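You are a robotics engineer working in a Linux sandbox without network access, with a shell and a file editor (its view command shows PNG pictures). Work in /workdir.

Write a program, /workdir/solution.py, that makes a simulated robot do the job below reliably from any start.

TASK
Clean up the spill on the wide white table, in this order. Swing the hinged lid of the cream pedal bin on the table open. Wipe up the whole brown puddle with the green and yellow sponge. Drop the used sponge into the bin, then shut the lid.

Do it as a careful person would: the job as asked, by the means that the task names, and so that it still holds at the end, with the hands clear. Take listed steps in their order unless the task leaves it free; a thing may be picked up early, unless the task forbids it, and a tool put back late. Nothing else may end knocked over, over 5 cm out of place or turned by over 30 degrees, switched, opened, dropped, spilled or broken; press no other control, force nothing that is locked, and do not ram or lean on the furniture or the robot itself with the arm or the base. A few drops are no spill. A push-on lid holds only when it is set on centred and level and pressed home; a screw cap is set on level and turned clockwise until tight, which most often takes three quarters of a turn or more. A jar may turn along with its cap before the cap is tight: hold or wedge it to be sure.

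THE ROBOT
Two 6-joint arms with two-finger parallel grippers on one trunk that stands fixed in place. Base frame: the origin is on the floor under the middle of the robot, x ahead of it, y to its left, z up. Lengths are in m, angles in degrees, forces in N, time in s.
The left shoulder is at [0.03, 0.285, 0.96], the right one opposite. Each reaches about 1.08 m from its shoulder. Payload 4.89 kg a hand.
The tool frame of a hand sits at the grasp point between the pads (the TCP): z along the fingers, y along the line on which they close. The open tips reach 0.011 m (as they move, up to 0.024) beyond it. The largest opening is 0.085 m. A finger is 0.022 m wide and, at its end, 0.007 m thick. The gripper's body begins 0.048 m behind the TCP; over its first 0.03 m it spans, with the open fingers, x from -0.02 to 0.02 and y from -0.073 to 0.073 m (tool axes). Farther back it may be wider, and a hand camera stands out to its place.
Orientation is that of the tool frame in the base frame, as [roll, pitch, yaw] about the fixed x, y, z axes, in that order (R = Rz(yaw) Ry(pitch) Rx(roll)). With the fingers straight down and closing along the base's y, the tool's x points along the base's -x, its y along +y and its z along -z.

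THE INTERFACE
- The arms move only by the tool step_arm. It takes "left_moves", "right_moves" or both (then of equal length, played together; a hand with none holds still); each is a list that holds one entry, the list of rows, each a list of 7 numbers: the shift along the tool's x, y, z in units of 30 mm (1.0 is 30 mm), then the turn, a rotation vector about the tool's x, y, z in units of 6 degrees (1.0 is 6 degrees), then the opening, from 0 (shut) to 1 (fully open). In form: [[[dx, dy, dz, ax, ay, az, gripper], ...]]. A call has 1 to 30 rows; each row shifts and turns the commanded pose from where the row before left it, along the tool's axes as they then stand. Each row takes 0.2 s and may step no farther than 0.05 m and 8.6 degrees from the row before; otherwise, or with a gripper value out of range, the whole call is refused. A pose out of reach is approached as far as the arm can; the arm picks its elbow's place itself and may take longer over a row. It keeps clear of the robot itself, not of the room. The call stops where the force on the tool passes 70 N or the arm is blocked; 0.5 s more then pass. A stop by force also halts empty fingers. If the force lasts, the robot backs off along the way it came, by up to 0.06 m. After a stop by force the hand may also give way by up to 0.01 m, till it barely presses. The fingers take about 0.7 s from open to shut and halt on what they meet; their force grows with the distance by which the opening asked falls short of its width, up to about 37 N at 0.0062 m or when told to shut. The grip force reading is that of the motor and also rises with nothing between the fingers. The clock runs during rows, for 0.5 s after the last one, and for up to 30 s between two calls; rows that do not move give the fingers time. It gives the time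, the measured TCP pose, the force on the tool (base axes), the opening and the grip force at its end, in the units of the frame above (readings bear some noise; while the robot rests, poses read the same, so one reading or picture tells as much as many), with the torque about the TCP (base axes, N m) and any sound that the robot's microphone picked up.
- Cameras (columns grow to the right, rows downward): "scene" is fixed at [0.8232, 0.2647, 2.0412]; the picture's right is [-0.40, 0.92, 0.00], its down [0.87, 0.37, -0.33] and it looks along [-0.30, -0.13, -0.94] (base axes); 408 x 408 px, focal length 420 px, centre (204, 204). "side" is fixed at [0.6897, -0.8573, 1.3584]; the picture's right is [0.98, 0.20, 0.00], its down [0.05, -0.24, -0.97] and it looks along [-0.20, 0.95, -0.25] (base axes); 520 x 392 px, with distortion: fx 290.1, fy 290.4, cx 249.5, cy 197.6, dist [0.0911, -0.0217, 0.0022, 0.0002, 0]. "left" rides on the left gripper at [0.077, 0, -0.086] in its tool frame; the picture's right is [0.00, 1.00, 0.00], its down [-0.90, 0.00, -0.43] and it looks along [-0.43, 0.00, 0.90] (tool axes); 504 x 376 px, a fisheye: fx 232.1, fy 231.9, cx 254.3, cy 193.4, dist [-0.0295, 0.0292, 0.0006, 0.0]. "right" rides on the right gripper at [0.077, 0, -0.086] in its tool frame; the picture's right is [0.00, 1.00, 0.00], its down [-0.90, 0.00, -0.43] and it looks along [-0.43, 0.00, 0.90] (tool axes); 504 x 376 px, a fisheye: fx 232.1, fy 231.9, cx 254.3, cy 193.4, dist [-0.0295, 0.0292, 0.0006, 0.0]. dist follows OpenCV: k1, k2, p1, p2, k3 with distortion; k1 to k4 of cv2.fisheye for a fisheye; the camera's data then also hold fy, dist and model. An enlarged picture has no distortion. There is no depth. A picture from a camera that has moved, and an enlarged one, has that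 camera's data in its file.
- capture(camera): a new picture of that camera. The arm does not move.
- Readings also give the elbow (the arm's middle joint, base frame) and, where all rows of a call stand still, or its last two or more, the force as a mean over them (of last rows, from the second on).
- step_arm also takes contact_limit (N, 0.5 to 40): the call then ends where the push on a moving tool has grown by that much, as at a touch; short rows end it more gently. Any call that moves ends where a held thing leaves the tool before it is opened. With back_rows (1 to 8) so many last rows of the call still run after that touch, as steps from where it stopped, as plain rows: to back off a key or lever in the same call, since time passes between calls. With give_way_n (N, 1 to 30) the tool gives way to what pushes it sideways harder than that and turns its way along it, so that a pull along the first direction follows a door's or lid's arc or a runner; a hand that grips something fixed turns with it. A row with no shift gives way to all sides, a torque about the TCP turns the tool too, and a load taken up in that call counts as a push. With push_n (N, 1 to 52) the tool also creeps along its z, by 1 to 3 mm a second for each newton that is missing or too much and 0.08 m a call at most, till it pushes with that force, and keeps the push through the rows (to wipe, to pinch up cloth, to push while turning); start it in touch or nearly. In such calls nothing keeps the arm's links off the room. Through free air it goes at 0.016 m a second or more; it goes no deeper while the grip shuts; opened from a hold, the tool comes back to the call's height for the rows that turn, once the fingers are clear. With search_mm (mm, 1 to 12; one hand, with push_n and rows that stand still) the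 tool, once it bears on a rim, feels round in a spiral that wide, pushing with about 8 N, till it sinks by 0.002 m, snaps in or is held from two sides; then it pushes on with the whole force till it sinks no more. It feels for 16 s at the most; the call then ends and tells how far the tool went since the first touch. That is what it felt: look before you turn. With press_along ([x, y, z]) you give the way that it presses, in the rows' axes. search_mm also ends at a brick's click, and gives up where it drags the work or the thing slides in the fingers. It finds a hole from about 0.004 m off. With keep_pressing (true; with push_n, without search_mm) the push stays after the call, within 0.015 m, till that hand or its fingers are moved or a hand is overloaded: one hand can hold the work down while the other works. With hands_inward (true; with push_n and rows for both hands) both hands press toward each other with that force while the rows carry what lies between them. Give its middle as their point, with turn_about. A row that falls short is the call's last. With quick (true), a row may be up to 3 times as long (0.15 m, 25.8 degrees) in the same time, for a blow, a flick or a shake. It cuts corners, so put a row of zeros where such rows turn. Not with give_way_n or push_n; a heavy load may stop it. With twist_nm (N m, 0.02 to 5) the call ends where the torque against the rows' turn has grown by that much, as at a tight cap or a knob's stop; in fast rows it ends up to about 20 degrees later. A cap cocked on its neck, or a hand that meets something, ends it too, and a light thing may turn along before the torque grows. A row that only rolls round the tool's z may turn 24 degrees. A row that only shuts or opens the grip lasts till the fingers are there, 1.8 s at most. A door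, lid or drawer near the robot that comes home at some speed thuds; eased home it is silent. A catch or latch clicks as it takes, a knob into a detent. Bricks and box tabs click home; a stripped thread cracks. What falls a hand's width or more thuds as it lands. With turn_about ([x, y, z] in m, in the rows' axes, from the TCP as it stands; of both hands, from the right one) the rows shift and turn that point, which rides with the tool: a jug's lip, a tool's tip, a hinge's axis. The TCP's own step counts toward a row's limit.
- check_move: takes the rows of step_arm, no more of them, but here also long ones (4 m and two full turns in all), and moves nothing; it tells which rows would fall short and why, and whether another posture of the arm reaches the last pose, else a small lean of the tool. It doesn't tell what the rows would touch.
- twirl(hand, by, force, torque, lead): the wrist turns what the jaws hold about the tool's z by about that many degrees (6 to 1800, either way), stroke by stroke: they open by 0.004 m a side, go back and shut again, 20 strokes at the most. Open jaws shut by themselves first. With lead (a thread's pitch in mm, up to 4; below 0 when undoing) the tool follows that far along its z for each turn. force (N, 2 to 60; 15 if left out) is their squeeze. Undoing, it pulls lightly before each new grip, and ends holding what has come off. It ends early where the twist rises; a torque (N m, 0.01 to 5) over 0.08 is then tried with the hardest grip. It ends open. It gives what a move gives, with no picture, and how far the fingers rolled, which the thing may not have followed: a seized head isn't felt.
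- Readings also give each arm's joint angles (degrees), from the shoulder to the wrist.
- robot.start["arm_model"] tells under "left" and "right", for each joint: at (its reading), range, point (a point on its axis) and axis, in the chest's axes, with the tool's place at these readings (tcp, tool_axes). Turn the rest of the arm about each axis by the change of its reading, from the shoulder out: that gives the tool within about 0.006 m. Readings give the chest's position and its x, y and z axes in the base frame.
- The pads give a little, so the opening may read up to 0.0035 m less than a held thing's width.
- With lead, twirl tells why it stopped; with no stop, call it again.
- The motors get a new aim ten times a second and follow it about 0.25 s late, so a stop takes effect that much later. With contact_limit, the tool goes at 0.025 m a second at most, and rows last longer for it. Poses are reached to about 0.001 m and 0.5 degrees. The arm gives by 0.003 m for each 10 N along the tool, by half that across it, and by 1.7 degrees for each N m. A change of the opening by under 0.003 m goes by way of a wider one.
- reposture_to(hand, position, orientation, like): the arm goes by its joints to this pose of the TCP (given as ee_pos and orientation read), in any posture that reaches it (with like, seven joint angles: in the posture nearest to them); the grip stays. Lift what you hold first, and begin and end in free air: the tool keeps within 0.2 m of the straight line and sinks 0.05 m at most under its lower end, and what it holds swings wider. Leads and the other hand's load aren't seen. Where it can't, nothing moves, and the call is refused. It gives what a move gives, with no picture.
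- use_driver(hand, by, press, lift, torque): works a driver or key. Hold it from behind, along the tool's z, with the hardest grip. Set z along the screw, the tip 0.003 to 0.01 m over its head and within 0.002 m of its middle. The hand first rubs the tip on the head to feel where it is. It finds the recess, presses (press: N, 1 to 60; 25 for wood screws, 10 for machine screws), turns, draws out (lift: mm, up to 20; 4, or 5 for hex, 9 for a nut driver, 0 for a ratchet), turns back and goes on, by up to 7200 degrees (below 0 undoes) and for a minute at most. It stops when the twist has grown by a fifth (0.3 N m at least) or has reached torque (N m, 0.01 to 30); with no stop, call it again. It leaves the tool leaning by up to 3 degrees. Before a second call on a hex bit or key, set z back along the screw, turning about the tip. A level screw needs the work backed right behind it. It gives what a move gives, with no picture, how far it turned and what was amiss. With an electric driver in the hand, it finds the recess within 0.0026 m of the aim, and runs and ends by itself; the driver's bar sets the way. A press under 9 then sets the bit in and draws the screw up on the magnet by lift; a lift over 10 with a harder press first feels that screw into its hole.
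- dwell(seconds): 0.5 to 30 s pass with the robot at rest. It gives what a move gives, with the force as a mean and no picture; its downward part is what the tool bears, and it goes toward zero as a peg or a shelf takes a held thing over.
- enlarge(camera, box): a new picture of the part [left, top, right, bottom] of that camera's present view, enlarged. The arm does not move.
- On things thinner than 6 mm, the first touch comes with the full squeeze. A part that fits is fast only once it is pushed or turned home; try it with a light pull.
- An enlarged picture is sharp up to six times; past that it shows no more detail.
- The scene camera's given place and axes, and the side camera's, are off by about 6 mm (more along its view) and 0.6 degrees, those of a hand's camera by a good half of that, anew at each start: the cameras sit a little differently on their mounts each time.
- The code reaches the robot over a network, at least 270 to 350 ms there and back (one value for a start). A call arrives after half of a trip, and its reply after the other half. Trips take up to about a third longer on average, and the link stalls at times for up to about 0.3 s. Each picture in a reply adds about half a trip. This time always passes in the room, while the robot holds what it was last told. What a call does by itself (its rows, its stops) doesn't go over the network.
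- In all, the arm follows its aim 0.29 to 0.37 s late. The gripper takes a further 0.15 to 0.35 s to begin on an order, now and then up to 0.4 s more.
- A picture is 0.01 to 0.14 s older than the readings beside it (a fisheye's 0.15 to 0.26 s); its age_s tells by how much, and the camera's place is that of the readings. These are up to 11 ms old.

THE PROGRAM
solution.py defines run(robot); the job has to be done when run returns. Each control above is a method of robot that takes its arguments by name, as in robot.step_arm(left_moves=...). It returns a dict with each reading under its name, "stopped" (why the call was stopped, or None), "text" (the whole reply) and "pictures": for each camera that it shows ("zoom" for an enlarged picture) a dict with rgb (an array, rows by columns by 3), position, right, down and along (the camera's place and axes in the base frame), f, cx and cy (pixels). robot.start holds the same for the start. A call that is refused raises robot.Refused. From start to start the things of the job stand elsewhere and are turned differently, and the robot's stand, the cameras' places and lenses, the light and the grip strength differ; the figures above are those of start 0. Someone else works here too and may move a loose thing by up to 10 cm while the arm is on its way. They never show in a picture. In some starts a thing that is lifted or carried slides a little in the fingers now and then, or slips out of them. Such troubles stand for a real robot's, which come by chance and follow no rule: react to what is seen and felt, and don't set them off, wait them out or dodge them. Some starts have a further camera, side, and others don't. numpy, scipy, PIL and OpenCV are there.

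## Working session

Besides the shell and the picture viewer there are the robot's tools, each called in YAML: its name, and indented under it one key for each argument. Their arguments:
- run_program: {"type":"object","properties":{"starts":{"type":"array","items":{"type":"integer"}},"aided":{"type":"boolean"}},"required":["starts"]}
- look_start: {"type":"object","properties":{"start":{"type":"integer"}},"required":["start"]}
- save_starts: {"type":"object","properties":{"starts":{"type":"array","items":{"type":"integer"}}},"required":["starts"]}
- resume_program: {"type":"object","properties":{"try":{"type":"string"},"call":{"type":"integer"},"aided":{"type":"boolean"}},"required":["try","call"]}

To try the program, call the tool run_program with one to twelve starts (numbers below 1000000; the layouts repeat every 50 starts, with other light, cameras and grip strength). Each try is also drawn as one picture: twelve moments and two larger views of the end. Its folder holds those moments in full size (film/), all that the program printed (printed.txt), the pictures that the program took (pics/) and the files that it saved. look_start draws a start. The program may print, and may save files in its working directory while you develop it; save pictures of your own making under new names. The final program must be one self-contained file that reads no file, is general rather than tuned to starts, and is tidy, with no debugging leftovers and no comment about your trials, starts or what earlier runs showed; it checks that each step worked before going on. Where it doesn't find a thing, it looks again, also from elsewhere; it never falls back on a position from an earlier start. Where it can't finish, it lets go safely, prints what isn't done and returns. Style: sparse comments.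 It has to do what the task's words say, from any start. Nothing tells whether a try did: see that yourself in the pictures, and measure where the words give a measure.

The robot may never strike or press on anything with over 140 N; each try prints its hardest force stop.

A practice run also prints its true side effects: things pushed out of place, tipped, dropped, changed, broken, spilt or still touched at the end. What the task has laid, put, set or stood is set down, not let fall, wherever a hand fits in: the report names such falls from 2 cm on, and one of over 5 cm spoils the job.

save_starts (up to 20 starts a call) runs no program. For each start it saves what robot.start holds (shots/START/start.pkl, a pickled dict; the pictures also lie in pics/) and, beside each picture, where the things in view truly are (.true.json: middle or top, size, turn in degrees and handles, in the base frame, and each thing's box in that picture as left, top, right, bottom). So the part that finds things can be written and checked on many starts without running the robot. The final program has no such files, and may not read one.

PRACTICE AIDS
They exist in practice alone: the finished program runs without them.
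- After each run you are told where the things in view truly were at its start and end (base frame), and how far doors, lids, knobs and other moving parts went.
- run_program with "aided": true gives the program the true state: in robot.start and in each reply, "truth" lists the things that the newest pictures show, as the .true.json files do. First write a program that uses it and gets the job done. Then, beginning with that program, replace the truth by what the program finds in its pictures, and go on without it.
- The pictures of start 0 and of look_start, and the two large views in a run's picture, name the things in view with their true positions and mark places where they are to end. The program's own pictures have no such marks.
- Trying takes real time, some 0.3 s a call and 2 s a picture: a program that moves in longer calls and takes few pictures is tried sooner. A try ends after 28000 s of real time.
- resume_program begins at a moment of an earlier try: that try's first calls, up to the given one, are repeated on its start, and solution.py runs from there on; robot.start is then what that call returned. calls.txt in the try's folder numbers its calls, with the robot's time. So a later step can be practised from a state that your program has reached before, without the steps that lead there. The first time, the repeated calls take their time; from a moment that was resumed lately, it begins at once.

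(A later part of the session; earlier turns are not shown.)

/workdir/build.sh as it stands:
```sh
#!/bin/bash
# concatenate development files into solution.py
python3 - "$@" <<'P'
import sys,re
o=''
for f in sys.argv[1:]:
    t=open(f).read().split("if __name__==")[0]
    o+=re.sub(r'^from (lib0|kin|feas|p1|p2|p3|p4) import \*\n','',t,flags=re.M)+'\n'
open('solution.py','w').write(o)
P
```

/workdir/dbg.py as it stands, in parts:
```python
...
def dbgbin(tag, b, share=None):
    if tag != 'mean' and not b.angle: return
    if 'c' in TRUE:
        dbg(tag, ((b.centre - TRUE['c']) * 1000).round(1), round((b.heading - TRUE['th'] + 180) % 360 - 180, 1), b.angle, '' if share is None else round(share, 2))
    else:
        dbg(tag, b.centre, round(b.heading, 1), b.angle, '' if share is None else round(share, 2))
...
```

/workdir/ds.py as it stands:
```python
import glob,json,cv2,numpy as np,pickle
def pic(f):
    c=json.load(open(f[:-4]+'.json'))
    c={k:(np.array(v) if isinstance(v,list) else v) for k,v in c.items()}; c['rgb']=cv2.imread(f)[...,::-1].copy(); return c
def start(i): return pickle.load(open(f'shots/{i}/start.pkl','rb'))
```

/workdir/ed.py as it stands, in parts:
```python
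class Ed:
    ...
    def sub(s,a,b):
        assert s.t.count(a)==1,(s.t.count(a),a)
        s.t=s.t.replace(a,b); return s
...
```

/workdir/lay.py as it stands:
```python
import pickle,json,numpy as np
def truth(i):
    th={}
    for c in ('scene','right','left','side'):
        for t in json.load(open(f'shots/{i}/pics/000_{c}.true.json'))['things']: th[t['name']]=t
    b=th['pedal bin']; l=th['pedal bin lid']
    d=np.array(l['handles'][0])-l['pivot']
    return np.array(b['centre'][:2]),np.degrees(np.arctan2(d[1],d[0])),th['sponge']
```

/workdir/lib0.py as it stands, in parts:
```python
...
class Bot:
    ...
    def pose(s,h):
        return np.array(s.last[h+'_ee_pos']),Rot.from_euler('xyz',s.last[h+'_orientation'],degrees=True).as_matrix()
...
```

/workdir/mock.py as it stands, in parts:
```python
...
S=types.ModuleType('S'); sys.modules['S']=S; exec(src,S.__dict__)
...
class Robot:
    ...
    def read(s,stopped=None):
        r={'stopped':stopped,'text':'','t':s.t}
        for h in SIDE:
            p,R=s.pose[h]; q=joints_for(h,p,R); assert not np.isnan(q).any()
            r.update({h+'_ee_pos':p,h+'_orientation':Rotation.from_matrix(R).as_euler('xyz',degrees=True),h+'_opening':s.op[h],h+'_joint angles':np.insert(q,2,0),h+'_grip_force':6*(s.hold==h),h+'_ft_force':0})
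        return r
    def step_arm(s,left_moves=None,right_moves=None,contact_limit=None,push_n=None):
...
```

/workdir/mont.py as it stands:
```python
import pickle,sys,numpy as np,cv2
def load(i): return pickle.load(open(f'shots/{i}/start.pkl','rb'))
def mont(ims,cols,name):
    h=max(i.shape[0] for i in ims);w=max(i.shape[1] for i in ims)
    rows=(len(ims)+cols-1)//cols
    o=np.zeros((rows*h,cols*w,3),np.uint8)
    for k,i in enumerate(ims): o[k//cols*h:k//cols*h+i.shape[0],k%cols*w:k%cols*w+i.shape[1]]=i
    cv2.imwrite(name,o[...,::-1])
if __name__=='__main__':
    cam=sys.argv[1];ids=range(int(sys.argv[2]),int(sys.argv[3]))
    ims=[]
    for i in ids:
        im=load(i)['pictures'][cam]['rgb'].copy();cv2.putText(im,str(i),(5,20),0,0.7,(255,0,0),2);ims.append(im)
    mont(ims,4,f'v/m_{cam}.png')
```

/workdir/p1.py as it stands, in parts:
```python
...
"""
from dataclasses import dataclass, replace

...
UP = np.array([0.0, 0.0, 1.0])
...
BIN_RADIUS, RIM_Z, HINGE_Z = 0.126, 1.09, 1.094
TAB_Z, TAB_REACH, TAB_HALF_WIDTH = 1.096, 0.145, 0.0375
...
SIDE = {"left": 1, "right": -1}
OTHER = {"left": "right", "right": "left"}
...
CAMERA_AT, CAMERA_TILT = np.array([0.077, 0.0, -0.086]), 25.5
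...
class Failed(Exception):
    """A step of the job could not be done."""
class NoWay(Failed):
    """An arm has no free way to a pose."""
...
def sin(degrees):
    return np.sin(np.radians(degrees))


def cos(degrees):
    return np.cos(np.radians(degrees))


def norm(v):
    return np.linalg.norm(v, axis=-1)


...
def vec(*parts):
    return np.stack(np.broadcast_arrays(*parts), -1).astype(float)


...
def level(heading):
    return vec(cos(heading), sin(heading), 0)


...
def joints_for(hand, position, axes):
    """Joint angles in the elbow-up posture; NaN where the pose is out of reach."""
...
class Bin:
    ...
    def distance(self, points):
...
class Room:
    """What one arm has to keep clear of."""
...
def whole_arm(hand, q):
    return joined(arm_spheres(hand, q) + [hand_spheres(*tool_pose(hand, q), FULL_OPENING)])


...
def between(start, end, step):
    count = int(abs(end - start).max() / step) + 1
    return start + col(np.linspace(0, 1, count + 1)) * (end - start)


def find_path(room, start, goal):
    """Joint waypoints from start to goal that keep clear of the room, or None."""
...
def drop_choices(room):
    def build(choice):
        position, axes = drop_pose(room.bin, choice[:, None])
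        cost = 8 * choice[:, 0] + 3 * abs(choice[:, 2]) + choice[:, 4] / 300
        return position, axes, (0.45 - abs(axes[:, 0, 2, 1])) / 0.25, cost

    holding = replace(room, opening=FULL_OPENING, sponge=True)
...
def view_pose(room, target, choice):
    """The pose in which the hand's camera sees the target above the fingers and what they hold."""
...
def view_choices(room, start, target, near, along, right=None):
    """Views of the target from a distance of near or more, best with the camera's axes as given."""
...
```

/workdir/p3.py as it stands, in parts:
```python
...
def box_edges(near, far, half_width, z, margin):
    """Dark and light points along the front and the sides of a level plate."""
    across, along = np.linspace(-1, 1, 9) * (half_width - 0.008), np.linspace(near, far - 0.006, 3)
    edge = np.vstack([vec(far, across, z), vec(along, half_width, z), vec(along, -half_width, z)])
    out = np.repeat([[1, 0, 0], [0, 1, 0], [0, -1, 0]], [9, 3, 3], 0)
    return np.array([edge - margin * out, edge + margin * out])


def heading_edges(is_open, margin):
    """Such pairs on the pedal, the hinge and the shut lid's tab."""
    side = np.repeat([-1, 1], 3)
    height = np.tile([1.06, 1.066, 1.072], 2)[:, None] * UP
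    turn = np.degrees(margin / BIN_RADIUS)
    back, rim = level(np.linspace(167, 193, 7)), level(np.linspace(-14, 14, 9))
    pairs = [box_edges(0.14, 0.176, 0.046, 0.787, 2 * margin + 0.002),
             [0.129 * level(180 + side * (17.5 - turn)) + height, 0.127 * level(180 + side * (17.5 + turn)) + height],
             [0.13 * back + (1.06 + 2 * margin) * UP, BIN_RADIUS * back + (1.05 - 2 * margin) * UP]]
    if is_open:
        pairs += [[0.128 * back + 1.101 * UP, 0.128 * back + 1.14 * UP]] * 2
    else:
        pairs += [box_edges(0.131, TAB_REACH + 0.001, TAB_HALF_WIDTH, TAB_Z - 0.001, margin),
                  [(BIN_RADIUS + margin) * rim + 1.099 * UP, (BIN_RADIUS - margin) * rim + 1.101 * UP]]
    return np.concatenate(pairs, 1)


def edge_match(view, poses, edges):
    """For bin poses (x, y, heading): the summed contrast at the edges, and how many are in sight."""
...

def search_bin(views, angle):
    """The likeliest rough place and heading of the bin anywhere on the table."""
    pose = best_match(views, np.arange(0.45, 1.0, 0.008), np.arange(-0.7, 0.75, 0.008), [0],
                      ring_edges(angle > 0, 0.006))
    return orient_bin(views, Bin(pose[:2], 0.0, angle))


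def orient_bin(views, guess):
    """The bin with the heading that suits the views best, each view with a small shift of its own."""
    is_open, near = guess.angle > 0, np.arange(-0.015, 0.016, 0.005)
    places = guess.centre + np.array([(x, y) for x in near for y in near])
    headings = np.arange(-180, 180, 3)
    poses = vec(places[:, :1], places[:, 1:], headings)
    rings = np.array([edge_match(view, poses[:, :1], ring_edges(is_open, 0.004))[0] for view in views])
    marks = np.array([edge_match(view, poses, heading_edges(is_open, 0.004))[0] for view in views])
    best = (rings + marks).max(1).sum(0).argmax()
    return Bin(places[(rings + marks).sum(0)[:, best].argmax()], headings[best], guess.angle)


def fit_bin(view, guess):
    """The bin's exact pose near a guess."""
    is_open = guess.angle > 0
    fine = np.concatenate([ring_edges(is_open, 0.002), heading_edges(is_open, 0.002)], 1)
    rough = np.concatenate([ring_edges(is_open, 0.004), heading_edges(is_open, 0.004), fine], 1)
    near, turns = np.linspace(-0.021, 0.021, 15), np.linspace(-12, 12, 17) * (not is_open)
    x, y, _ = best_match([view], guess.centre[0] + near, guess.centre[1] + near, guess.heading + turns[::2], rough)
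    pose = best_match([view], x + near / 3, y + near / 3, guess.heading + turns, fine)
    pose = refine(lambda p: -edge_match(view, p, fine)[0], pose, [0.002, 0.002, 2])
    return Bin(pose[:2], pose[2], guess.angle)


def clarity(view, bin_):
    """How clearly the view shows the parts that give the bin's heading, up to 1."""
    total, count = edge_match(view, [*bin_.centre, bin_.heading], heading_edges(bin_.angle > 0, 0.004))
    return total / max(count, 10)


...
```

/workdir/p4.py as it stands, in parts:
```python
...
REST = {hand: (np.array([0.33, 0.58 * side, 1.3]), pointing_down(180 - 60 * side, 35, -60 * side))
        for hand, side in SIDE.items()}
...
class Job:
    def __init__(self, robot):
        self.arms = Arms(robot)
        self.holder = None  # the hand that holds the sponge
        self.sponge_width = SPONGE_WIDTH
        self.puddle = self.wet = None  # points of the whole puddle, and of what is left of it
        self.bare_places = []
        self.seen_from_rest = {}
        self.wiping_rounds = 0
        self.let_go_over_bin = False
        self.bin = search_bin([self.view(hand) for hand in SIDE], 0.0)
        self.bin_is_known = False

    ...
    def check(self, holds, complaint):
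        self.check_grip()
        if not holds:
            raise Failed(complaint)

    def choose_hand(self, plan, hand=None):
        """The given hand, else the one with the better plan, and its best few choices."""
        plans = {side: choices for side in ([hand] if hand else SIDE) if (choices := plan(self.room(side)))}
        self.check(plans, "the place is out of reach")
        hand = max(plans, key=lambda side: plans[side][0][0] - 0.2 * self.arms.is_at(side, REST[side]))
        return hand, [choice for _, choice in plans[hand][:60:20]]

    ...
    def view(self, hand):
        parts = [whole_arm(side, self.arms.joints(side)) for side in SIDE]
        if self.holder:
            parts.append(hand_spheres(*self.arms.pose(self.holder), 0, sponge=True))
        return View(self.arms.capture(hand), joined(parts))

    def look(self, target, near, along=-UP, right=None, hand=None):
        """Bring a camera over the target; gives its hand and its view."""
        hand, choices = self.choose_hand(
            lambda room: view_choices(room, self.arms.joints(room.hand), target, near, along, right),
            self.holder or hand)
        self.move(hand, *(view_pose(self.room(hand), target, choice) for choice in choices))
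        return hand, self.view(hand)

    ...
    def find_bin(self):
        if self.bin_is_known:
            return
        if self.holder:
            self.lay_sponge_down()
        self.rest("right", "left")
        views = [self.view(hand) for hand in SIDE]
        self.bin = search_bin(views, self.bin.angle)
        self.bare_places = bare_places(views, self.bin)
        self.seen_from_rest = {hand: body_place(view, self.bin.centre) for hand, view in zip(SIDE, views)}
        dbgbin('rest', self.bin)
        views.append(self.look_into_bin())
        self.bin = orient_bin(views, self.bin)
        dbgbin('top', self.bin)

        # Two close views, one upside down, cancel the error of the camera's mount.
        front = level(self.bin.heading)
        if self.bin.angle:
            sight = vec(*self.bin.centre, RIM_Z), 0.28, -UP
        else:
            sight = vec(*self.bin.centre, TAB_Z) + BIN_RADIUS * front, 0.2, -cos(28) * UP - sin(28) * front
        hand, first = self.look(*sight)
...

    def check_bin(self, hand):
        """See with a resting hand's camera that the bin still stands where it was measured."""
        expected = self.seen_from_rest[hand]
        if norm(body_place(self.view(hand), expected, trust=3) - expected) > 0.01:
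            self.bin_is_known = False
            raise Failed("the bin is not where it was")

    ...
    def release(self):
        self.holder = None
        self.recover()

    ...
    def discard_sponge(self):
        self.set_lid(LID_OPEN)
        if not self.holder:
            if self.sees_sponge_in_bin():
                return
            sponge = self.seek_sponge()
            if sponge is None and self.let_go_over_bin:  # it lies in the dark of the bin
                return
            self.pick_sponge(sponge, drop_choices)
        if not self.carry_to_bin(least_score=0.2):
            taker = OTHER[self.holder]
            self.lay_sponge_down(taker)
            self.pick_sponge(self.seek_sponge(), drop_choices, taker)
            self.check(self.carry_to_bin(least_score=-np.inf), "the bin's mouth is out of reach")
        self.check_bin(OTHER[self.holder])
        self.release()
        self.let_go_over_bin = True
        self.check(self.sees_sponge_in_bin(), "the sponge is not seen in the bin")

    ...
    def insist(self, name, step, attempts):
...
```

View /workdir/v/m.png

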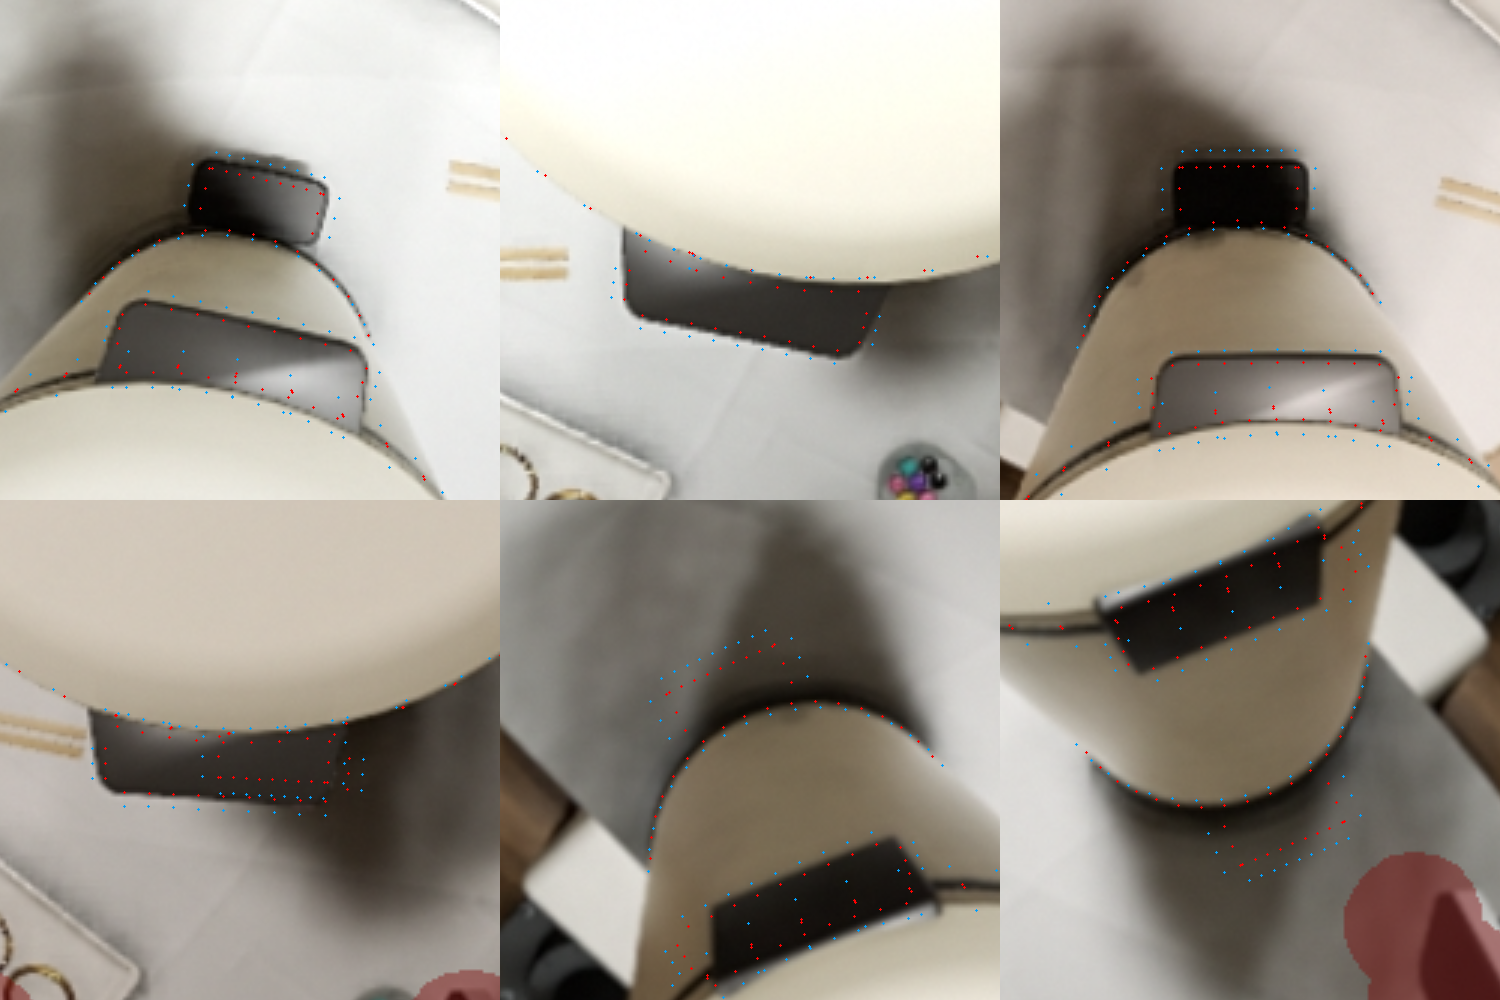

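```bash
cd /workdir && cat ed.py && cat mock.py && python3 - <<'E'
from ed import Ed
with Ed('p3.py') as e:
    e.sub('''def heading_edges(is_open, margin):''','''def pedal_edges(margin):
    return box_edges(0.14, 0.176, 0.046, 0.787, 2 * margin + 0.002)


def heading_edges(is_open, margin):''')
    e.sub('''    pairs = [box_edges(0.14, 0.176, 0.046, 0.787, 2 * margin + 0.002),''','''    pairs = [pedal_edges(margin),''')
    e.sub('''    return orient_bin(views, Bin(pose[:2], 0.0, angle))
''','''    return orient_bin(views, Bin(pose[:2], 0.0, angle))[0]
''')
    e.sub('''"""The bin with the heading that suits the views best, each view with a small shift of its own."""''',
          '''"""The bin with each of its likeliest headings, best first; each view may have a small shift of its own."""''')
    e.sub('''    best = (rings + marks).max(1).sum(0).argmax()
    return Bin(places[(rings + marks).sum(0)[:, best].argmax()], headings[best], guess.angle)
''','''    scores, bins = (rings + marks).max(1).sum(0), []
    while np.isfinite(scores).any():
        best = scores.argmax()
        bins.append(Bin(places[(rings + marks).sum(0)[:, best].argmax()], headings[best], guess.angle))
        scores[cos(headings - headings[best]) > cos(30)] = -np.inf
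    return bins[:4]
''')
    e.sub('''np.linspace(-12, 12, 17) * (not is_open)''','''np.linspace(-12, 12, 17)''')
    e.sub('''def clarity(view, bin_):
    """How clearly the view shows the parts that give the bin's heading, up to 1."""
    total, count = edge_match(view, [*bin_.centre, bin_.heading], heading_edges(bin_.angle > 0, 0.004))
    return total / max(count, 10)
''','''def clarity(view, bin_, edges):
    """How clearly the view shows these edges of the bin, up to 1."""
    total, count = edge_match(view, [*bin_.centre, bin_.heading], edges)
    return total / max(count, 10)
''')
with Ed('p4.py') as e:
    a=open('p4.py').read()
    old=a[a.index("        self.bin = orient_bin(views, self.bin)\n"):a.index("    def check_bin(self, hand):")]
    e.sub(old,'''        for self.bin in orient_bin(views, self.bin):
            dbgbin('top', self.bin)
            with suppress(NoWay):
                self.bin_is_known = self.measure_bin()
            if self.bin_is_known:
                return
        raise Failed("the bin was not made out")

    def measure_bin(self):
        """Refine the bin's pose from close by; False if its front, with the pedal, is not on this side.

        Two views, one upside down, cancel the error of the camera's mount.
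        """
        front = level(self.bin.heading)
        sight = vec(*self.bin.centre, TAB_Z) + BIN_RADIUS * front, 0.2, -cos(28) * UP - sin(28) * front
        hand, first = self.look(*sight)
        views = first, self.look(*sight, right=-first.axes[0], hand=hand)[1]
        one, two = fits = [fit_bin(view, self.bin) for view in views]
        pedal, marks = ([clarity(view, fit, edges) for view, fit in zip(views, fits)]
                        for edges in (pedal_edges(0.002), heading_edges(one.angle > 0, 0.004)))
        dbgbin('one', one, np.array([pedal[0], marks[0]]))
        dbgbin('two', two, np.array([pedal[1], marks[1]]))
        agreed = norm(one.centre - two.centre) < 0.025 and abs(one.heading - two.heading) < 8
        if not agreed or max(pedal) < 0.3 or np.mean(marks) < 0.25:
            return False
        self.bin = Bin((one.centre + two.centre) / 2, (one.heading + two.heading) / 2, one.angle)
        dbgbin('mean', self.bin)
        return True

''')
    e.sub('''        self.check(plans, "the place is out of reach")
''','''        if not plans:
            raise NoWay("the place is out of reach")
''')
with Ed('p1.py') as e:
    e.sub('from dataclasses import','from contextlib import suppress\nfrom dataclasses import')
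E
sed -i 's/round(share, 2))/np.round(share, 2))/; s/if tag != .mean. and not b.angle: return/if tag not in BINTAGS and not b.angle: return/' dbg.py && sed -i "2a BINTAGS = ('top', 'one', 'two', 'mean')" dbg.py && head -14 dbg.py
```

```text
class Ed:
    def __init__(s,f): s.f=f; s.t=open(f).read()
    def sub(s,a,b):
        assert s.t.count(a)==1,(s.t.count(a),a)
        s.t=s.t.replace(a,b); return s
    def __enter__(s): return s
    def __exit__(s,e,*a):
        if e is None: open(s.f,'w').write(s.t)
"""Kinematic mock: planning only, true places instead of vision."""
import sys,time,importlib,subprocess
import numpy as np
src=''
import re
for f in ('p1.py','p2.py','p3.py','p4.py'):
    src+=re.sub(r'^from p\d import \*\n','',open(f).read(),flags=re.M)+'\n'
import types
S=types.ModuleType('S'); sys.modules['S']=S; exec(src,S.__dict__)
from S import *
from ds import start
from lay import truth
np.set_printoptions(precision=2,suppress=True,linewidth=200)
class Robot:
    class Refused(Exception): pass
    def __init__(s,i,W):
        st=start(i); s.W=W; s.t=0; s.rows=0
        s.pose={h:(np.array(st[h+'_ee_pos']),Rotation.from_euler('xyz',st[h+'_orientation'],degrees=True).as_matrix()) for h in SIDE}
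        s.op={h:0.085 for h in SIDE}; s.hold=None; s.start=s.read(); s.worst=(9,None); s.ease=(9,); s.minx=9
    def read(s,stopped=None):
        r={'stopped':stopped,'text':'','t':s.t}
        for h in SIDE:
            p,R=s.pose[h]; q=joints_for(h,p,R); assert not np.isnan(q).any()
            r.update({h+'_ee_pos':p,h+'_orientation':Rotation.from_matrix(R).as_euler('xyz',degrees=True),h+'_opening':s.op[h],h+'_joint angles':np.insert(q,2,0),h+'_grip_force':6*(s.hold==h),h+'_ft_force':0})
        return r
    def step_arm(s,left_moves=None,right_moves=None,contact_limit=None,push_n=None):
        h='left' if left_moves else 'right'; rows=(left_moves or right_moves)[0]; W=s.W; job=W['job']
        assert len(rows)<=30
        s.t+=0.9
        for r in rows:
            p,R=s.pose[h]; r=np.array(r); assert norm(r[:3])*.03<=.05 and norm(r[3:6])*6<=8.6 and 0<=r[6]<=1
            p=p+R@r[:3]*.03; R=R@Rotation.from_rotvec(r[3:6]*6,degrees=True).as_matrix(); s.pose[h]=p,R; s.t+=.2; s.op[h]=r[6]*.085
            q=joints_for(h,p,R); s.ease=min(s.ease,(round(float(posture_ease(q)),2),round(s.t),h[0],tuple(q.round().astype(int).tolist())))
            if s.op[h]<0.05 and p[2]<0.79 and not s.hold: s.hold=h
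            if s.hold==h and s.op[h]>0.08:
                s.hold=None
                if p[2]>1: W['in']=True
                else: W['sponge']=Sponge(p[:2],float(bearing(R[:,0])),.06,.032)
            if s.hold==h: s.minx=min(s.minx,p[0])
            if push_n: W['wiped']=True
            if W['travel']:
                o=whole_arm(OTHER[h],joints_for(OTHER[h],*s.pose[OTHER[h]])); c,rad=joined([whole_arm(h,q),hand_spheres(p,R,s.op[h],sponge=s.hold==h)]); a=arm_spheres(h,q)
                c,rad=joined(a+[hand_spheres(p,R,s.op[h],sponge=s.hold==h)])
                g=min((replace(W['bin'],angle=job.bin.angle).distance(c)-rad).min(),gap_between((c,rad),o))
                if g<s.worst[0]: s.worst=(round(float(g),3),round(s.t))
            if contact_limit==1.5 and p[2]<0.782: return s.read('touch')
        return s.read()
def trial(i,B,sp,pc,verbose=False):
    W={'bin':B,'sponge':sp,'in':False,'wiped':False,'travel':False}; log=[]
    S.dbg=lambda *a: log.append(a+(round(W['job'].arms.reading['t']),)); S.dbgbin=lambda *a:None
    class V: pass
    def view(self,hand):
        W['job']=self; v=V(); p,R=self.arms.pose(hand); v.axes=[R[:,1]]; return v
    S.Job.view=view
    S.search_bin=lambda v,a: replace(B,angle=a); S.orient_bin=S.fit_bin=lambda v,g: g; S.clarity=lambda *a:.6; S.body_place=lambda v,e,trust=0: e
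    S.mouth_darkness=lambda v,b: float(b.angle>0); S.sponge_in_bin=lambda v,b: W['in']; S.find_sponge=lambda v,near=None: W['sponge']
    g=vec(*np.meshgrid(np.arange(-.06,.06,.004),np.arange(-.06,.06,.004))).reshape(-1,2); pud=pc+g[norm(g/[.056,.052])<1]
    G=vec(*np.meshgrid(np.arange(.535,.72,.04),np.arange(-.42,.43,.04))).reshape(-1,2); S.bare_places=lambda v,b: G[(norm(G-pc)>.125)&(norm(G-B.centre)>.2)]
    S.find_puddle=lambda v,b: pud; S.wet_spots=lambda v,p,b: pud[:0] if W['wiped'] else pud
    if not hasattr(S,'_fj'): S._fj=S.Arms.follow_joints; S._fp=S.find_path
    def fj(self,h,path):
        W['travel']=True; r=S._fj(self,h,path); W['travel']=False; return r
    S.Arms.follow_joints=fj; slow=[0,0]
    def fp(*a):
        t=time.time(); r=S._fp(*a); slow[0]=max(slow[0],time.time()-t); slow[1]+=r is None; return r
    S.find_path=fp; out=[]
    S.print=lambda s: out.append(s)
    R=Robot(i,W); t=time.time(); S.run(R)
    hands=''.join(l[1][0] for l in log if l[0] in('lid','grasp','drop'))
    drop=[round(float(l[3]),2) if len(l[2]) else None for l in log if l[0]=='drop']
    print(i,B.centre,round(B.heading),hands,drop,'sim',round(R.t),'cpu',round(time.time()-t),'slow %.1f nopath %d'%tuple(slow),'gap',R.worst,R.ease,'minx %.2f'%R.minx,out,flush=True)
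    if verbose: [print('   ',*l) for l in log]
def layout(i):
    import t2
    c,th,sp=truth(i); k=np.array(sp['corners']); e=max([k[1]-k[0],k[2]-k[1]],key=norm); B=Bin(c,th)
    return B,Sponge(np.array(sp['centre'][:2]),float(bearing(e)),.06,.032),t2.find_puddle(t2.views(start(i))['right'],B).mean(0)
if __name__=='__main__':
    for i in eval(sys.argv[1]): trial(i,*layout(i),verbose=len(sys.argv)>2)
np.set_printoptions(precision=3, suppress=True, linewidth=200)
TRUE = {}
BINTAGS = ('top', 'one', 'two', 'mean')
QUIET = ('grasp', 'wiped', 'drop', 'darkness', 'seen', 'swung', 'lid', 'held', 'touch', 'puddle')
def dbg(*a):
    if a[0] in QUIET: return
    print(round(TRUE['arms'].reading['t']) if 'arms' in TRUE else '', *a)
def dbgbin(tag, b, share=None):
    if tag not in BINTAGS and not b.angle: return
    if 'c' in TRUE:
        dbg(tag, ((b.centre - TRUE['c']) * 1000).round(1), round((b.heading - TRUE['th'] + 180) % 360 - 180, 1), b.angle, '' if share is None else np.round(share, 2))
    else:
        dbg(tag, b.centre, round(b.heading, 1), b.angle, '' if share is None else np.round(share, 2))
_init = Arms.__init__
```

```bash
cd /workdir && python3 - <<'E'
from ed import Ed
with Ed('p3.py') as e:
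    e.sub('def search_bin(views, angle):','def search_bin(views, angle, last_heading):')
    e.sub('Bin(pose[:2], 0.0, angle))[0]','Bin(pose[:2], 0.0, angle), last_heading)[0]')
    e.sub('def orient_bin(views, guess):','def orient_bin(views, guess, last_heading):')
    e.sub('''    while np.isfinite(scores).any():
''','''    if last_heading is not None:
        scores += 100 * (cos(headings - last_heading) > cos(20))
    for _ in range(4):
''')
    e.sub('return bins[:4]','return bins')
with Ed('p4.py') as e:
    e.sub('''        self.bin = search_bin([self.view(hand) for hand in SIDE], 0.0)
''','''        self.last_heading = None
        self.bin = search_bin([self.view(hand) for hand in SIDE], 0.0, self.last_heading)
''')
    e.sub('search_bin(views, self.bin.angle)','search_bin(views, self.bin.angle, self.last_heading)')
    e.sub('''        for self.bin in orient_bin(views, self.bin):
''','''        for guess in orient_bin(views, self.bin, self.last_heading):
            self.bin = guess
''')
    e.sub('''        dbgbin('mean', self.bin)
''','''        self.last_heading = self.bin.heading
        dbgbin('mean', self.bin)
''')
    e.sub('''        self.check_bin(OTHER[self.holder])
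        self.release()
''','''        self.check_bin(OTHER[self.holder])
        self.release()
        self.arms.robot.dwell(seconds=1.5)
''')
with Ed('p1.py') as e:
    e.sub('''        cost = 8 * choice[:, 0] + 3 * abs(choice[:, 2]) + choice[:, 4] / 300
        return position, axes, (0.45 - abs(axes[:, 0, 2, 1])) / 0.25, cost
''','''        tilt = abs(axes[:, 0, 2, 1])  # a tilted hand lets the sponge lie on its lower finger
        cost = 8 * choice[:, 0] + 3 * abs(choice[:, 2]) + choice[:, 4] / 300 + tilt
        return position, axes, (0.45 - tilt) / 0.25, cost
''')
with Ed('mock.py') as e:
    e.sub("S.search_bin=lambda v,a: replace(B,angle=a); S.orient_bin=S.fit_bin=lambda v,g: g;","S.search_bin=lambda v,a,h: replace(B,angle=a); S.orient_bin=lambda v,g,h:[g]; S.fit_bin=lambda v,g: g;")
    e.sub("    def step_arm(s,","    def dwell(s,seconds): return s.read()\n    def step_arm(s,")
E
cat > e8.py <<'E'
from p4 import *
def run(robot):
    job = Job(robot)
    job.insist("opening", job.open_lid, 3)
    job.bin_is_known = False
    job.insist("finding", job.find_bin, 2)
    job.insist("shutting", job.shut_lid, 2)
    job.insist("clear", job.clear_hands, 2)
E
./build.sh p1.py p2.py p3.py dbg.py p4.py e8.py; nproc; (python3 mock.py "range(0,20)" > v/mock_a.txt &  python3 mock.py "range(20,40)" > v/mock_b.txt; wait); cat v/mock_a.txt v/mock_b.txt | cut -c1-200
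```

```text
2
Still running in the background as job /tmp/bash_jobs.1000/d8a6a84bcaad (pid 2675).
```

run_program:
  starts: [35]
  aided: true

```text
start 35: the program ran to its end; ended at 155 s after 38 calls; force stops 0; side effects: sponge was laid on the spill, not wiped over it; picture: runs/018_start35/film.png
truly, at the start (base frame, m): pedal bin lid middle [0.597, 0.229, 1.108], turned to -0.0 degrees (shut 0.0, open 94.0); sponge middle [0.513, -0.465, 0.761]; pedal bin middle [0.597, 0.23, 0.917], turned -17.0 degrees
truly, at the end (base frame, m): pedal bin lid middle [0.606, 0.241, 1.108], turned to -0.0 degrees (shut 0.0, open 94.0); sponge middle [0.513, -0.465, 0.761]; pedal bin middle [0.607, 0.242, 0.917], turned -24.0 degrees
truly, parts that move: pedal bin lid turns from 0 (shut) to 94 (open) degrees: -0 at the start, -0 to 90.1 on the way, -0 at the end; ultraviolet torch button slides from 0 (shut) to 2 (open) mm: -0 at the start, -0 to -0 on the way, -0 at the end; pedal turns from 0 (shut) to 6 (open) degrees: -0 at the start, -0 to -0 on the way, -0 at the end
27 top [ 8. -2.] 178.8 0.0 
42 one [ 1.2 -7.3] -178.0 0.0 [0.1 0.5]
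42 two [-4.9  1.5] 176.8 0.0 [0.13 0.49]
42 top [ 8. -7.] -1.2 0.0 
59 one [0.9 8.3] -0.2 0.0 [0.84 0.9 ]
59 two [ 1.5 -3.8] 0.2 0.0 [0.76 0.72]
59 mean [1.2 2.3] -0.0 0.0 
116 rest [8. 1.] -16.2 90.0 
129     #32 heard: thud
129     #32 TRUE pedal bin [0.597 0.23  0.917] [0.607 0.242 0.917]
129 top [18.  6.] -13.2 0.0 
145 one [10.   7.5] -7.0 0.0 [0.73 0.72]
145 two [11.7 19.2] -6.8 0.0 [0.84 0.9 ]
145 mean [10.8 13.3] -6.9 0.0
```

```bash
cd /workdir && cat v/mock_a.txt v/mock_b.txt | cut -c1-190; sed -n 24,40p runs/018_start35/calls.txt | cut -c1-260; ls runs/018_start35/film
```

```text
0 [0.655 0.165] 111 lrrl [0.72] sim 166 cpu 35 slow 0.9 nopath 0 gap (0.03, 112) (0.41, 111, 'r', (22, 30, 22, 94, 92, -10)) minx 0.56 ['All done.']
1 [0.619 0.186] -91 rrrr [0.97] sim 168 cpu 31 slow 0.7 nopath 0 gap (0.03, 55) (0.91, 135, 'r', (52, 42, 35, 141, 113, 20)) minx 0.62 ['All done.']
2 [0.621 0.269] 118 lrrl [0.7] sim 154 cpu 28 slow 0.9 nopath 0 gap (0.03, 27) (0.34, 1, 'r', (26, 16, 21, 35, 89, 23)) minx 0.55 ['All done.']
3 [0.657 0.206] -79 rrrr [0.94] sim 203 cpu 32 slow 0.6 nopath 0 gap (0.03, 54) (0.78, 65, 'l', (6, -12, 77, 80, 98, -155)) minx 0.55 ['All done.']
4 [0.638 0.373] -157 lrrl [0.81] sim 169 cpu 28 slow 0.7 nopath 0 gap (0.03, 27) (0.71, 29, 'l', (24, 3, 146, 225, 137, 100)) minx 0.63 ['All done.']
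5 [0.616 0.348] -74 lrrl [0.85] sim 177 cpu 30 slow 0.8 nopath 0 gap (0.024, 28) (0.53, 142, 'l', (-23, -34, 128, 179, 86, 160)) minx 0.52 ['All done.']
6 [0.632 0.234] 82 lrrl [0.33] sim 157 cpu 29 slow 0.7 nopath 0 gap (0.03, 111) (0.33, 104, 'r', (34, 39, 20, 116, 76, 18)) minx 0.61 ['All done.']
7 [0.679 0.197] 82 lrrl [0.36] sim 160 cpu 30 slow 0.6 nopath 0 gap (0.03, 153) (0.41, 1, 'r', (26, 15, 22, 36, 89, 23)) minx 0.59 ['All done.']
8 [0.61 0.42] -88 lrrl [0.72] sim 177 cpu 31 slow 0.7 nopath 0 gap (0.03, 112) (0.24, 1, 'r', (27, 17, 18, 34, 89, 24)) minx 0.61 ['All done.']
9 [0.61  0.451] 90 lrrlll [-0.03, 1.0] sim 192 cpu 39 slow 1.0 nopath 0 gap (0.03, 43) (0.61, 176, 'l', (-59, 13, 94, 46, 27, -64)) minx 0.61 ['All done.']
10 [0.645 0.162] 148 rrrr [0.97] sim 187 cpu 30 slow 0.6 nopath 0 gap (0.03, 66) (0.52, 1, 'r', (24, 13, 25, 37, 89, 22)) minx 0.57 ['All done.']
11 [0.64  0.379] -72 lrrl [0.76] sim 171 cpu 30 slow 0.7 nopath 0 gap (0.024, 29) (0.62, 139, 'l', (-37, -26, 116, 160, 62, 159)) minx 0.63 ['All done.']
12 [0.631 0.217] -82 rrrr [0.95] sim 189 cpu 29 slow 0.5 nopath 0 gap (0.03, 124) (0.87, 157, 'r', (52, 42, 34, 141, 106, 22)) minx 0.63 ['All done.']
13 [0.616 0.266] -87 lrrl [0.93] sim 168 cpu 30 slow 0.8 nopath 0 gap (0.028, 30) (0.44, 1, 'r', (25, 14, 23, 36, 89, 23)) minx 0.61 ['All done.']
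14 [0.627 0.197] -131 lrrl [0.96] sim 167 cpu 30 slow 0.6 nopath 0 gap (0.03, 53) (0.99, 30, 'l', (37, 12, 140, 236, 122, 94)) minx 0.62 ['All done.']
15 [0.611 0.327] 8 lrrl [0.87] sim 162 cpu 29 slow 0.7 nopath 0 gap (0.03, 46) (0.45, 1, 'r', (25, 14, 23, 36, 89, 22)) minx 0.61 ['All done.']
16 [0.626 0.268] -31 rrrr [0.93] sim 185 cpu 26 slow 0.4 nopath 0 gap (0.03, 64) (0.84, 149, 'r', (45, 16, 77, 164, 78, -154)) minx 0.62 ['All done.']
17 [0.59  0.316] -78 rrrl [0.91] sim 193 cpu 27 slow 0.7 nopath 0 gap (0.03, 68) (0.53, 161, 'l', (-26, -32, 116, 151, 75, 160)) minx 0.54 ['All done.']
18 [0.621 0.356] -89 lrrl [0.83] sim 177 cpu 27 slow 0.6 nopath 0 gap (0.03, 134) (0.92, 110, 'r', (32, 47, 35, 119, 59, 100)) minx 0.62 ['All done.']
19 [0.612 0.336] 42 lrrl [0.36] sim 169 cpu 28 slow 0.6 nopath 0 gap (0.029, 114) (0.32, 1, 'r', (26, 16, 20, 35, 89, 24)) minx 0.61 ['All done.']
20 [0.652 0.188] 94 lrrl [0.59] sim 167 cpu 34 slow 0.6 nopath 0 gap (0.03, 133) (0.53, 1, 'r', (24, 13, 25, 37, 89, 22)) minx 0.56 ['All done.']
21 [0.706 0.305] 92 lrrl [0.27] sim 165 cpu 33 slow 0.9 nopath 0 gap (0.03, 31) (0.38, 1, 'r', (26, 15, 22, 36, 89, 23)) minx 0.54 ['All done.']
22 [0.656 0.374] -78 lrrl [0.74] sim 173 cpu 31 slow 0.8 nopath 0 gap (0.03, 29) (0.36, 1, 'r', (26, 16, 21, 35, 89, 23)) minx 0.63 ['All done.']
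23 [0.617 0.401] -105 lrrl [0.77] sim 176 cpu 33 slow 0.7 nopath 0 gap (0.03, 29) (0.41, 1, 'r', (25, 15, 22, 36, 89, 23)) minx 0.55 ['All done.']
24 [0.622 0.159] -49 rrrr [0.98] sim 179 cpu 27 slow 0.5 nopath 0 gap (0.03, 53) (0.83, 126, 'l', (23, -7, 73, 51, 90, -154)) minx 0.50 ['All done.']
25 [0.599 0.242] 16 lrrl [0.85] sim 157 cpu 29 slow 0.5 nopath 0 gap (0.03, 29) (0.41, 1, 'r', (21, 12, 22, 32, 88, 19)) minx 0.60 ['All done.']
26 [0.621 0.236] 40 lrrl [0.41] sim 156 cpu 30 slow 0.6 nopath 0 gap (0.03, 107) (0.79, 111, 'r', (20, 47, 32, 72, 32, 71)) minx 0.63 ['All done.']
27 [0.63  0.106] -84 rrrr [1.0] sim 160 cpu 29 slow 0.5 nopath 0 gap (0.03, 56) (0.8, 7, 'l', (21, 8, 32, 38, 89, 19)) minx 0.61 ['All done.']
28 [0.627 0.368] -123 lrrl [0.81] sim 173 cpu 31 slow 0.8 nopath 0 gap (0.03, 56) (0.65, 1, 'r', (23, 10, 28, 38, 89, 20)) minx 0.61 ['All done.']
29 [0.65  0.188] 163 rrrr [0.96] sim 184 cpu 29 slow 0.5 nopath 0 gap (0.03, 168) (0.92, 1, 'r', (20, 5, 35, 39, 89, 17)) minx 0.61 ['All done.']
30 [0.692 0.351] 177 lrrl [0.68] sim 174 cpu 33 slow 0.7 nopath 0 gap (0.03, 28) (-0.25, 1, 'r', (28, 24, 6, 29, 89, 25)) minx 0.61 ['All done.']
31 [0.69  0.305] -95 lrrl [0.85] sim 171 cpu 29 slow 0.6 nopath 0 gap (0.03, 131) (0.57, 1, 'r', (24, 12, 26, 37, 89, 21)) minx 0.60 ['All done.']
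32 [0.779 0.375] -89 lrrl [0.23] sim 178 cpu 31 slow 0.6 nopath 0 gap (0.03, 28) (0.63, 1, 'r', (23, 11, 28, 37, 89, 21)) minx 0.59 ['All done.']
33 [0.607 0.249] 59 lrrlll [0.06, 0.99] sim 188 cpu 36 slow 0.6 nopath 0 gap (0.03, 44) (0.17, 1, 'r', (27, 18, 16, 34, 89, 24)) minx 0.58 ['All done.']
34 [0.609 0.484] 87 lrrlll [-0.52, 1.0] sim 192 cpu 35 slow 0.9 nopath 0 gap (0.028, 185) (0.56, 179, 'l', (-61, 14, 94, 52, 26, -58)) minx 0.60 ['All done.']
35 [0.597 0.23 ] -107 lrrl [0.96] sim 169 cpu 29 slow 0.7 nopath 0 gap (0.03, 129) (0.73, 1, 'r', (22, 9, 30, 38, 89, 19)) minx 0.51 ['All done.']
36 [0.606 0.167] -104 lrrl [0.98] sim 178 cpu 28 slow 0.8 nopath 0 gap (0.029, 52) (0.68, 52, 'l', (27, 23, 75, 77, 62, 157)) minx 0.58 ['All done.']
37 [0.655 0.374] -171 lrrl [0.74] sim 170 cpu 28 slow 0.5 nopath 0 gap (0.03, 46) (0.2, 1, 'r', (27, 18, 17, 34, 89, 24)) minx 0.64 ['All done.']
38 [0.623 0.168] 62 lrrl [0.34] sim 162 cpu 26 slow 0.7 nopath 0 gap (0.03, 129) (0.6, 1, 'r', (24, 11, 27, 37, 89, 21)) minx 0.60 ['All done.']
39 [0.619 0.209] 34 lrrl [0.6] sim 154 cpu 30 slow 0.6 nopath 0 gap (0.03, 104) (0.57, 1, 'r', (24, 12, 26, 37, 89, 21)) minx 0.61 ['All done.']
24 95.2 s step_arm
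25 97.3 s step_arm
26 104.3 s step_arm
27 104.7 s capture
28 112.7 s step_arm
29 116.5 s step_arm
30 116.9 s capture
31 117.4 s capture
32 129.0 s step_arm
33 129.4 s capture
34 135.6 s step_arm
35 135.9 s capture
36 144.6 s step_arm
37 144.9 s capture
38 154.5 s step_arm
00_0s.png
01_16s.png
02_27s.png
03_42s.png
04_59s.png
05_77s.png
06_85s.png
07_97s.png
08_113s.png
09_136s.png
10_145s.png
11_155s.png
```

View /workdir/runs/018_start35/film.png

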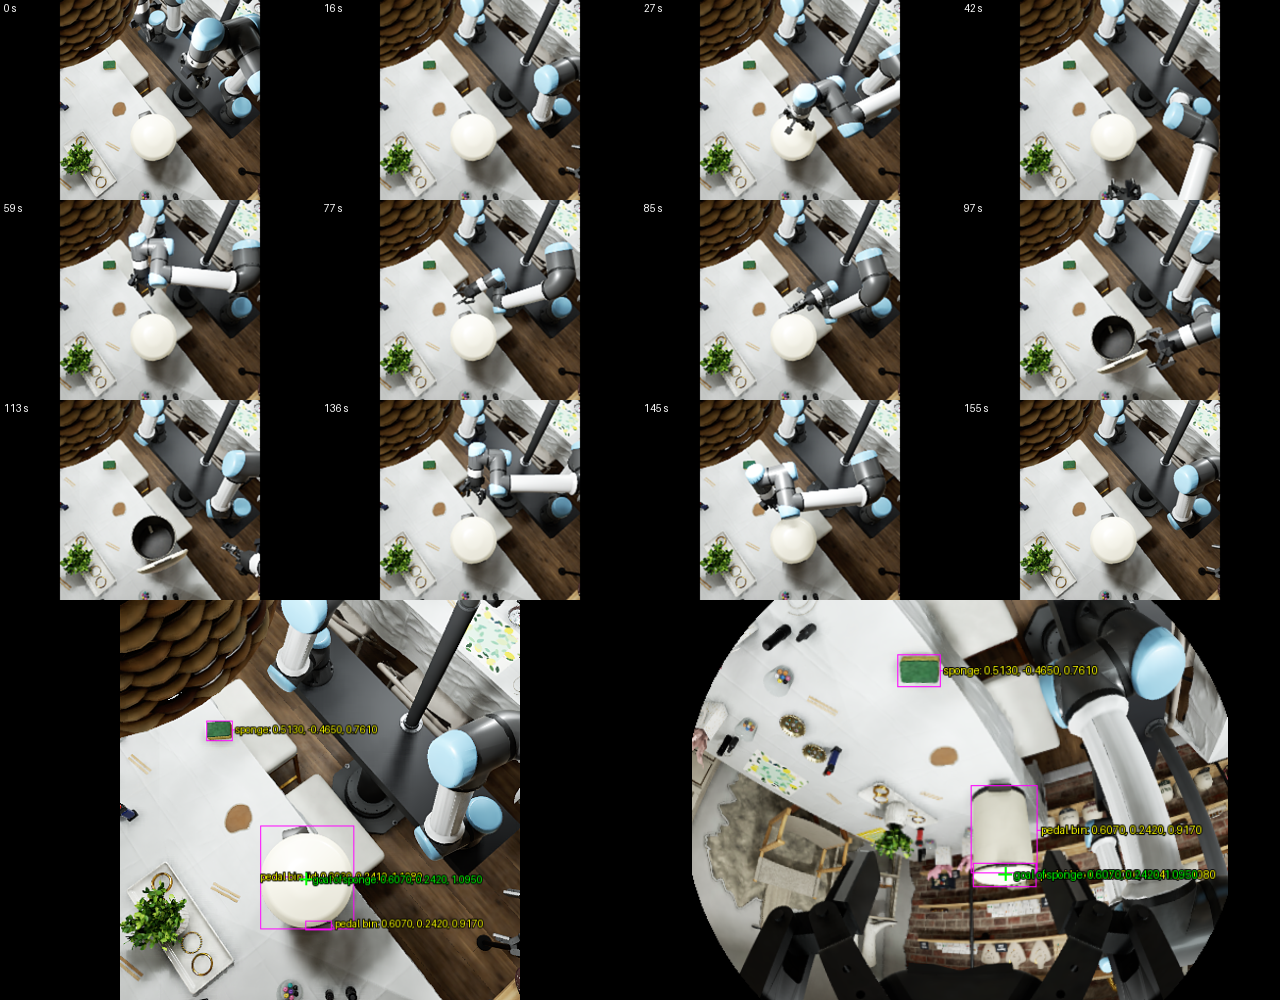

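```bash
cd /workdir && cat > t21.py <<'E'
from t3 import *
from p4 import REST
c,th,_=truth(35)
true=Bin(c,th,90.); est=Bin(c+[.008,.001],th-16.2,90.)
other=whole_arm('right',joints_for('right',*REST['right'])); q0=joints_for('left',*REST['left'])
room=Room('left',est,other); T=vec(*est.centre,RIM_Z)
ch=view_choices(room,q0,T,0.28,-UP)[0][1]; goal=view_pose(room,T,ch)
print('planned camera',goal[0]+goal[1]@CAMERA_AT,'real',pic('runs/018_start35/pics/033_left.png')['position'])
path=find_path(room,q0,joints_for('left',*goal)); Q=np.vstack([between(a,b,1) for a,b in zip(path,path[1:])])
for b in (est,true):
    C,r=whole_arm('left',Q); g=b.distance(C)-r; i=np.unravel_index(g.argmin(),g.shape); print(g.min(),i,len(Q),C[i])
E
python3 t21.py
```

```text
Traceback (most recent call last):
  File "/workdir/t21.py", line 8, in <module>
    print('planned camera',goal[0]+goal[1]@CAMERA_AT,'real',pic('runs/018_start35/pics/033_left.png')['position'])
                                                            ~~~^^^^^^^^^^^^^^^^^^^^^^^^^^^^^^^^^^^^^^
  File "/workdir/ds.py", line 3, in pic
    c=json.load(open(f[:-4]+'.json'))
                ~~~~^^^^^^^^^^^^^^^^
FileNotFoundError: [Errno 2] No such file or directory: 'runs/018_start35/pics/033_left.json'
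```

```bash
cd /workdir && ls runs/018_start35/pics/*.png | tail -8 | xargs -n1 basename | tr '\n' ' '; sed -i "s#pic('runs/018_start35/pics/033_left.png')\['position'\]#[pic(f)['position'] for f in sorted(glob.glob('runs/018_start35/pics/*left.png'))[-3:]]#" t21.py && python3 t21.py
```

```text
023_left.png 029_right.png 040_left.png 044_left.png 045_right.png 048_left.png 050_left.png 054_left.png planned camera [0.605 0.231 1.37 ] real [array([0.605, 0.231, 1.371]), array([0.505, 0.045, 1.272]), array([0.505, 0.045, 1.277])]
0.030443558227311873 (np.int64(76), np.int64(26)) 91 [0.584 0.35  1.392]
-0.012958532055958915 (np.int64(58), np.int64(35)) 91 [0.524 0.386 1.272]
```

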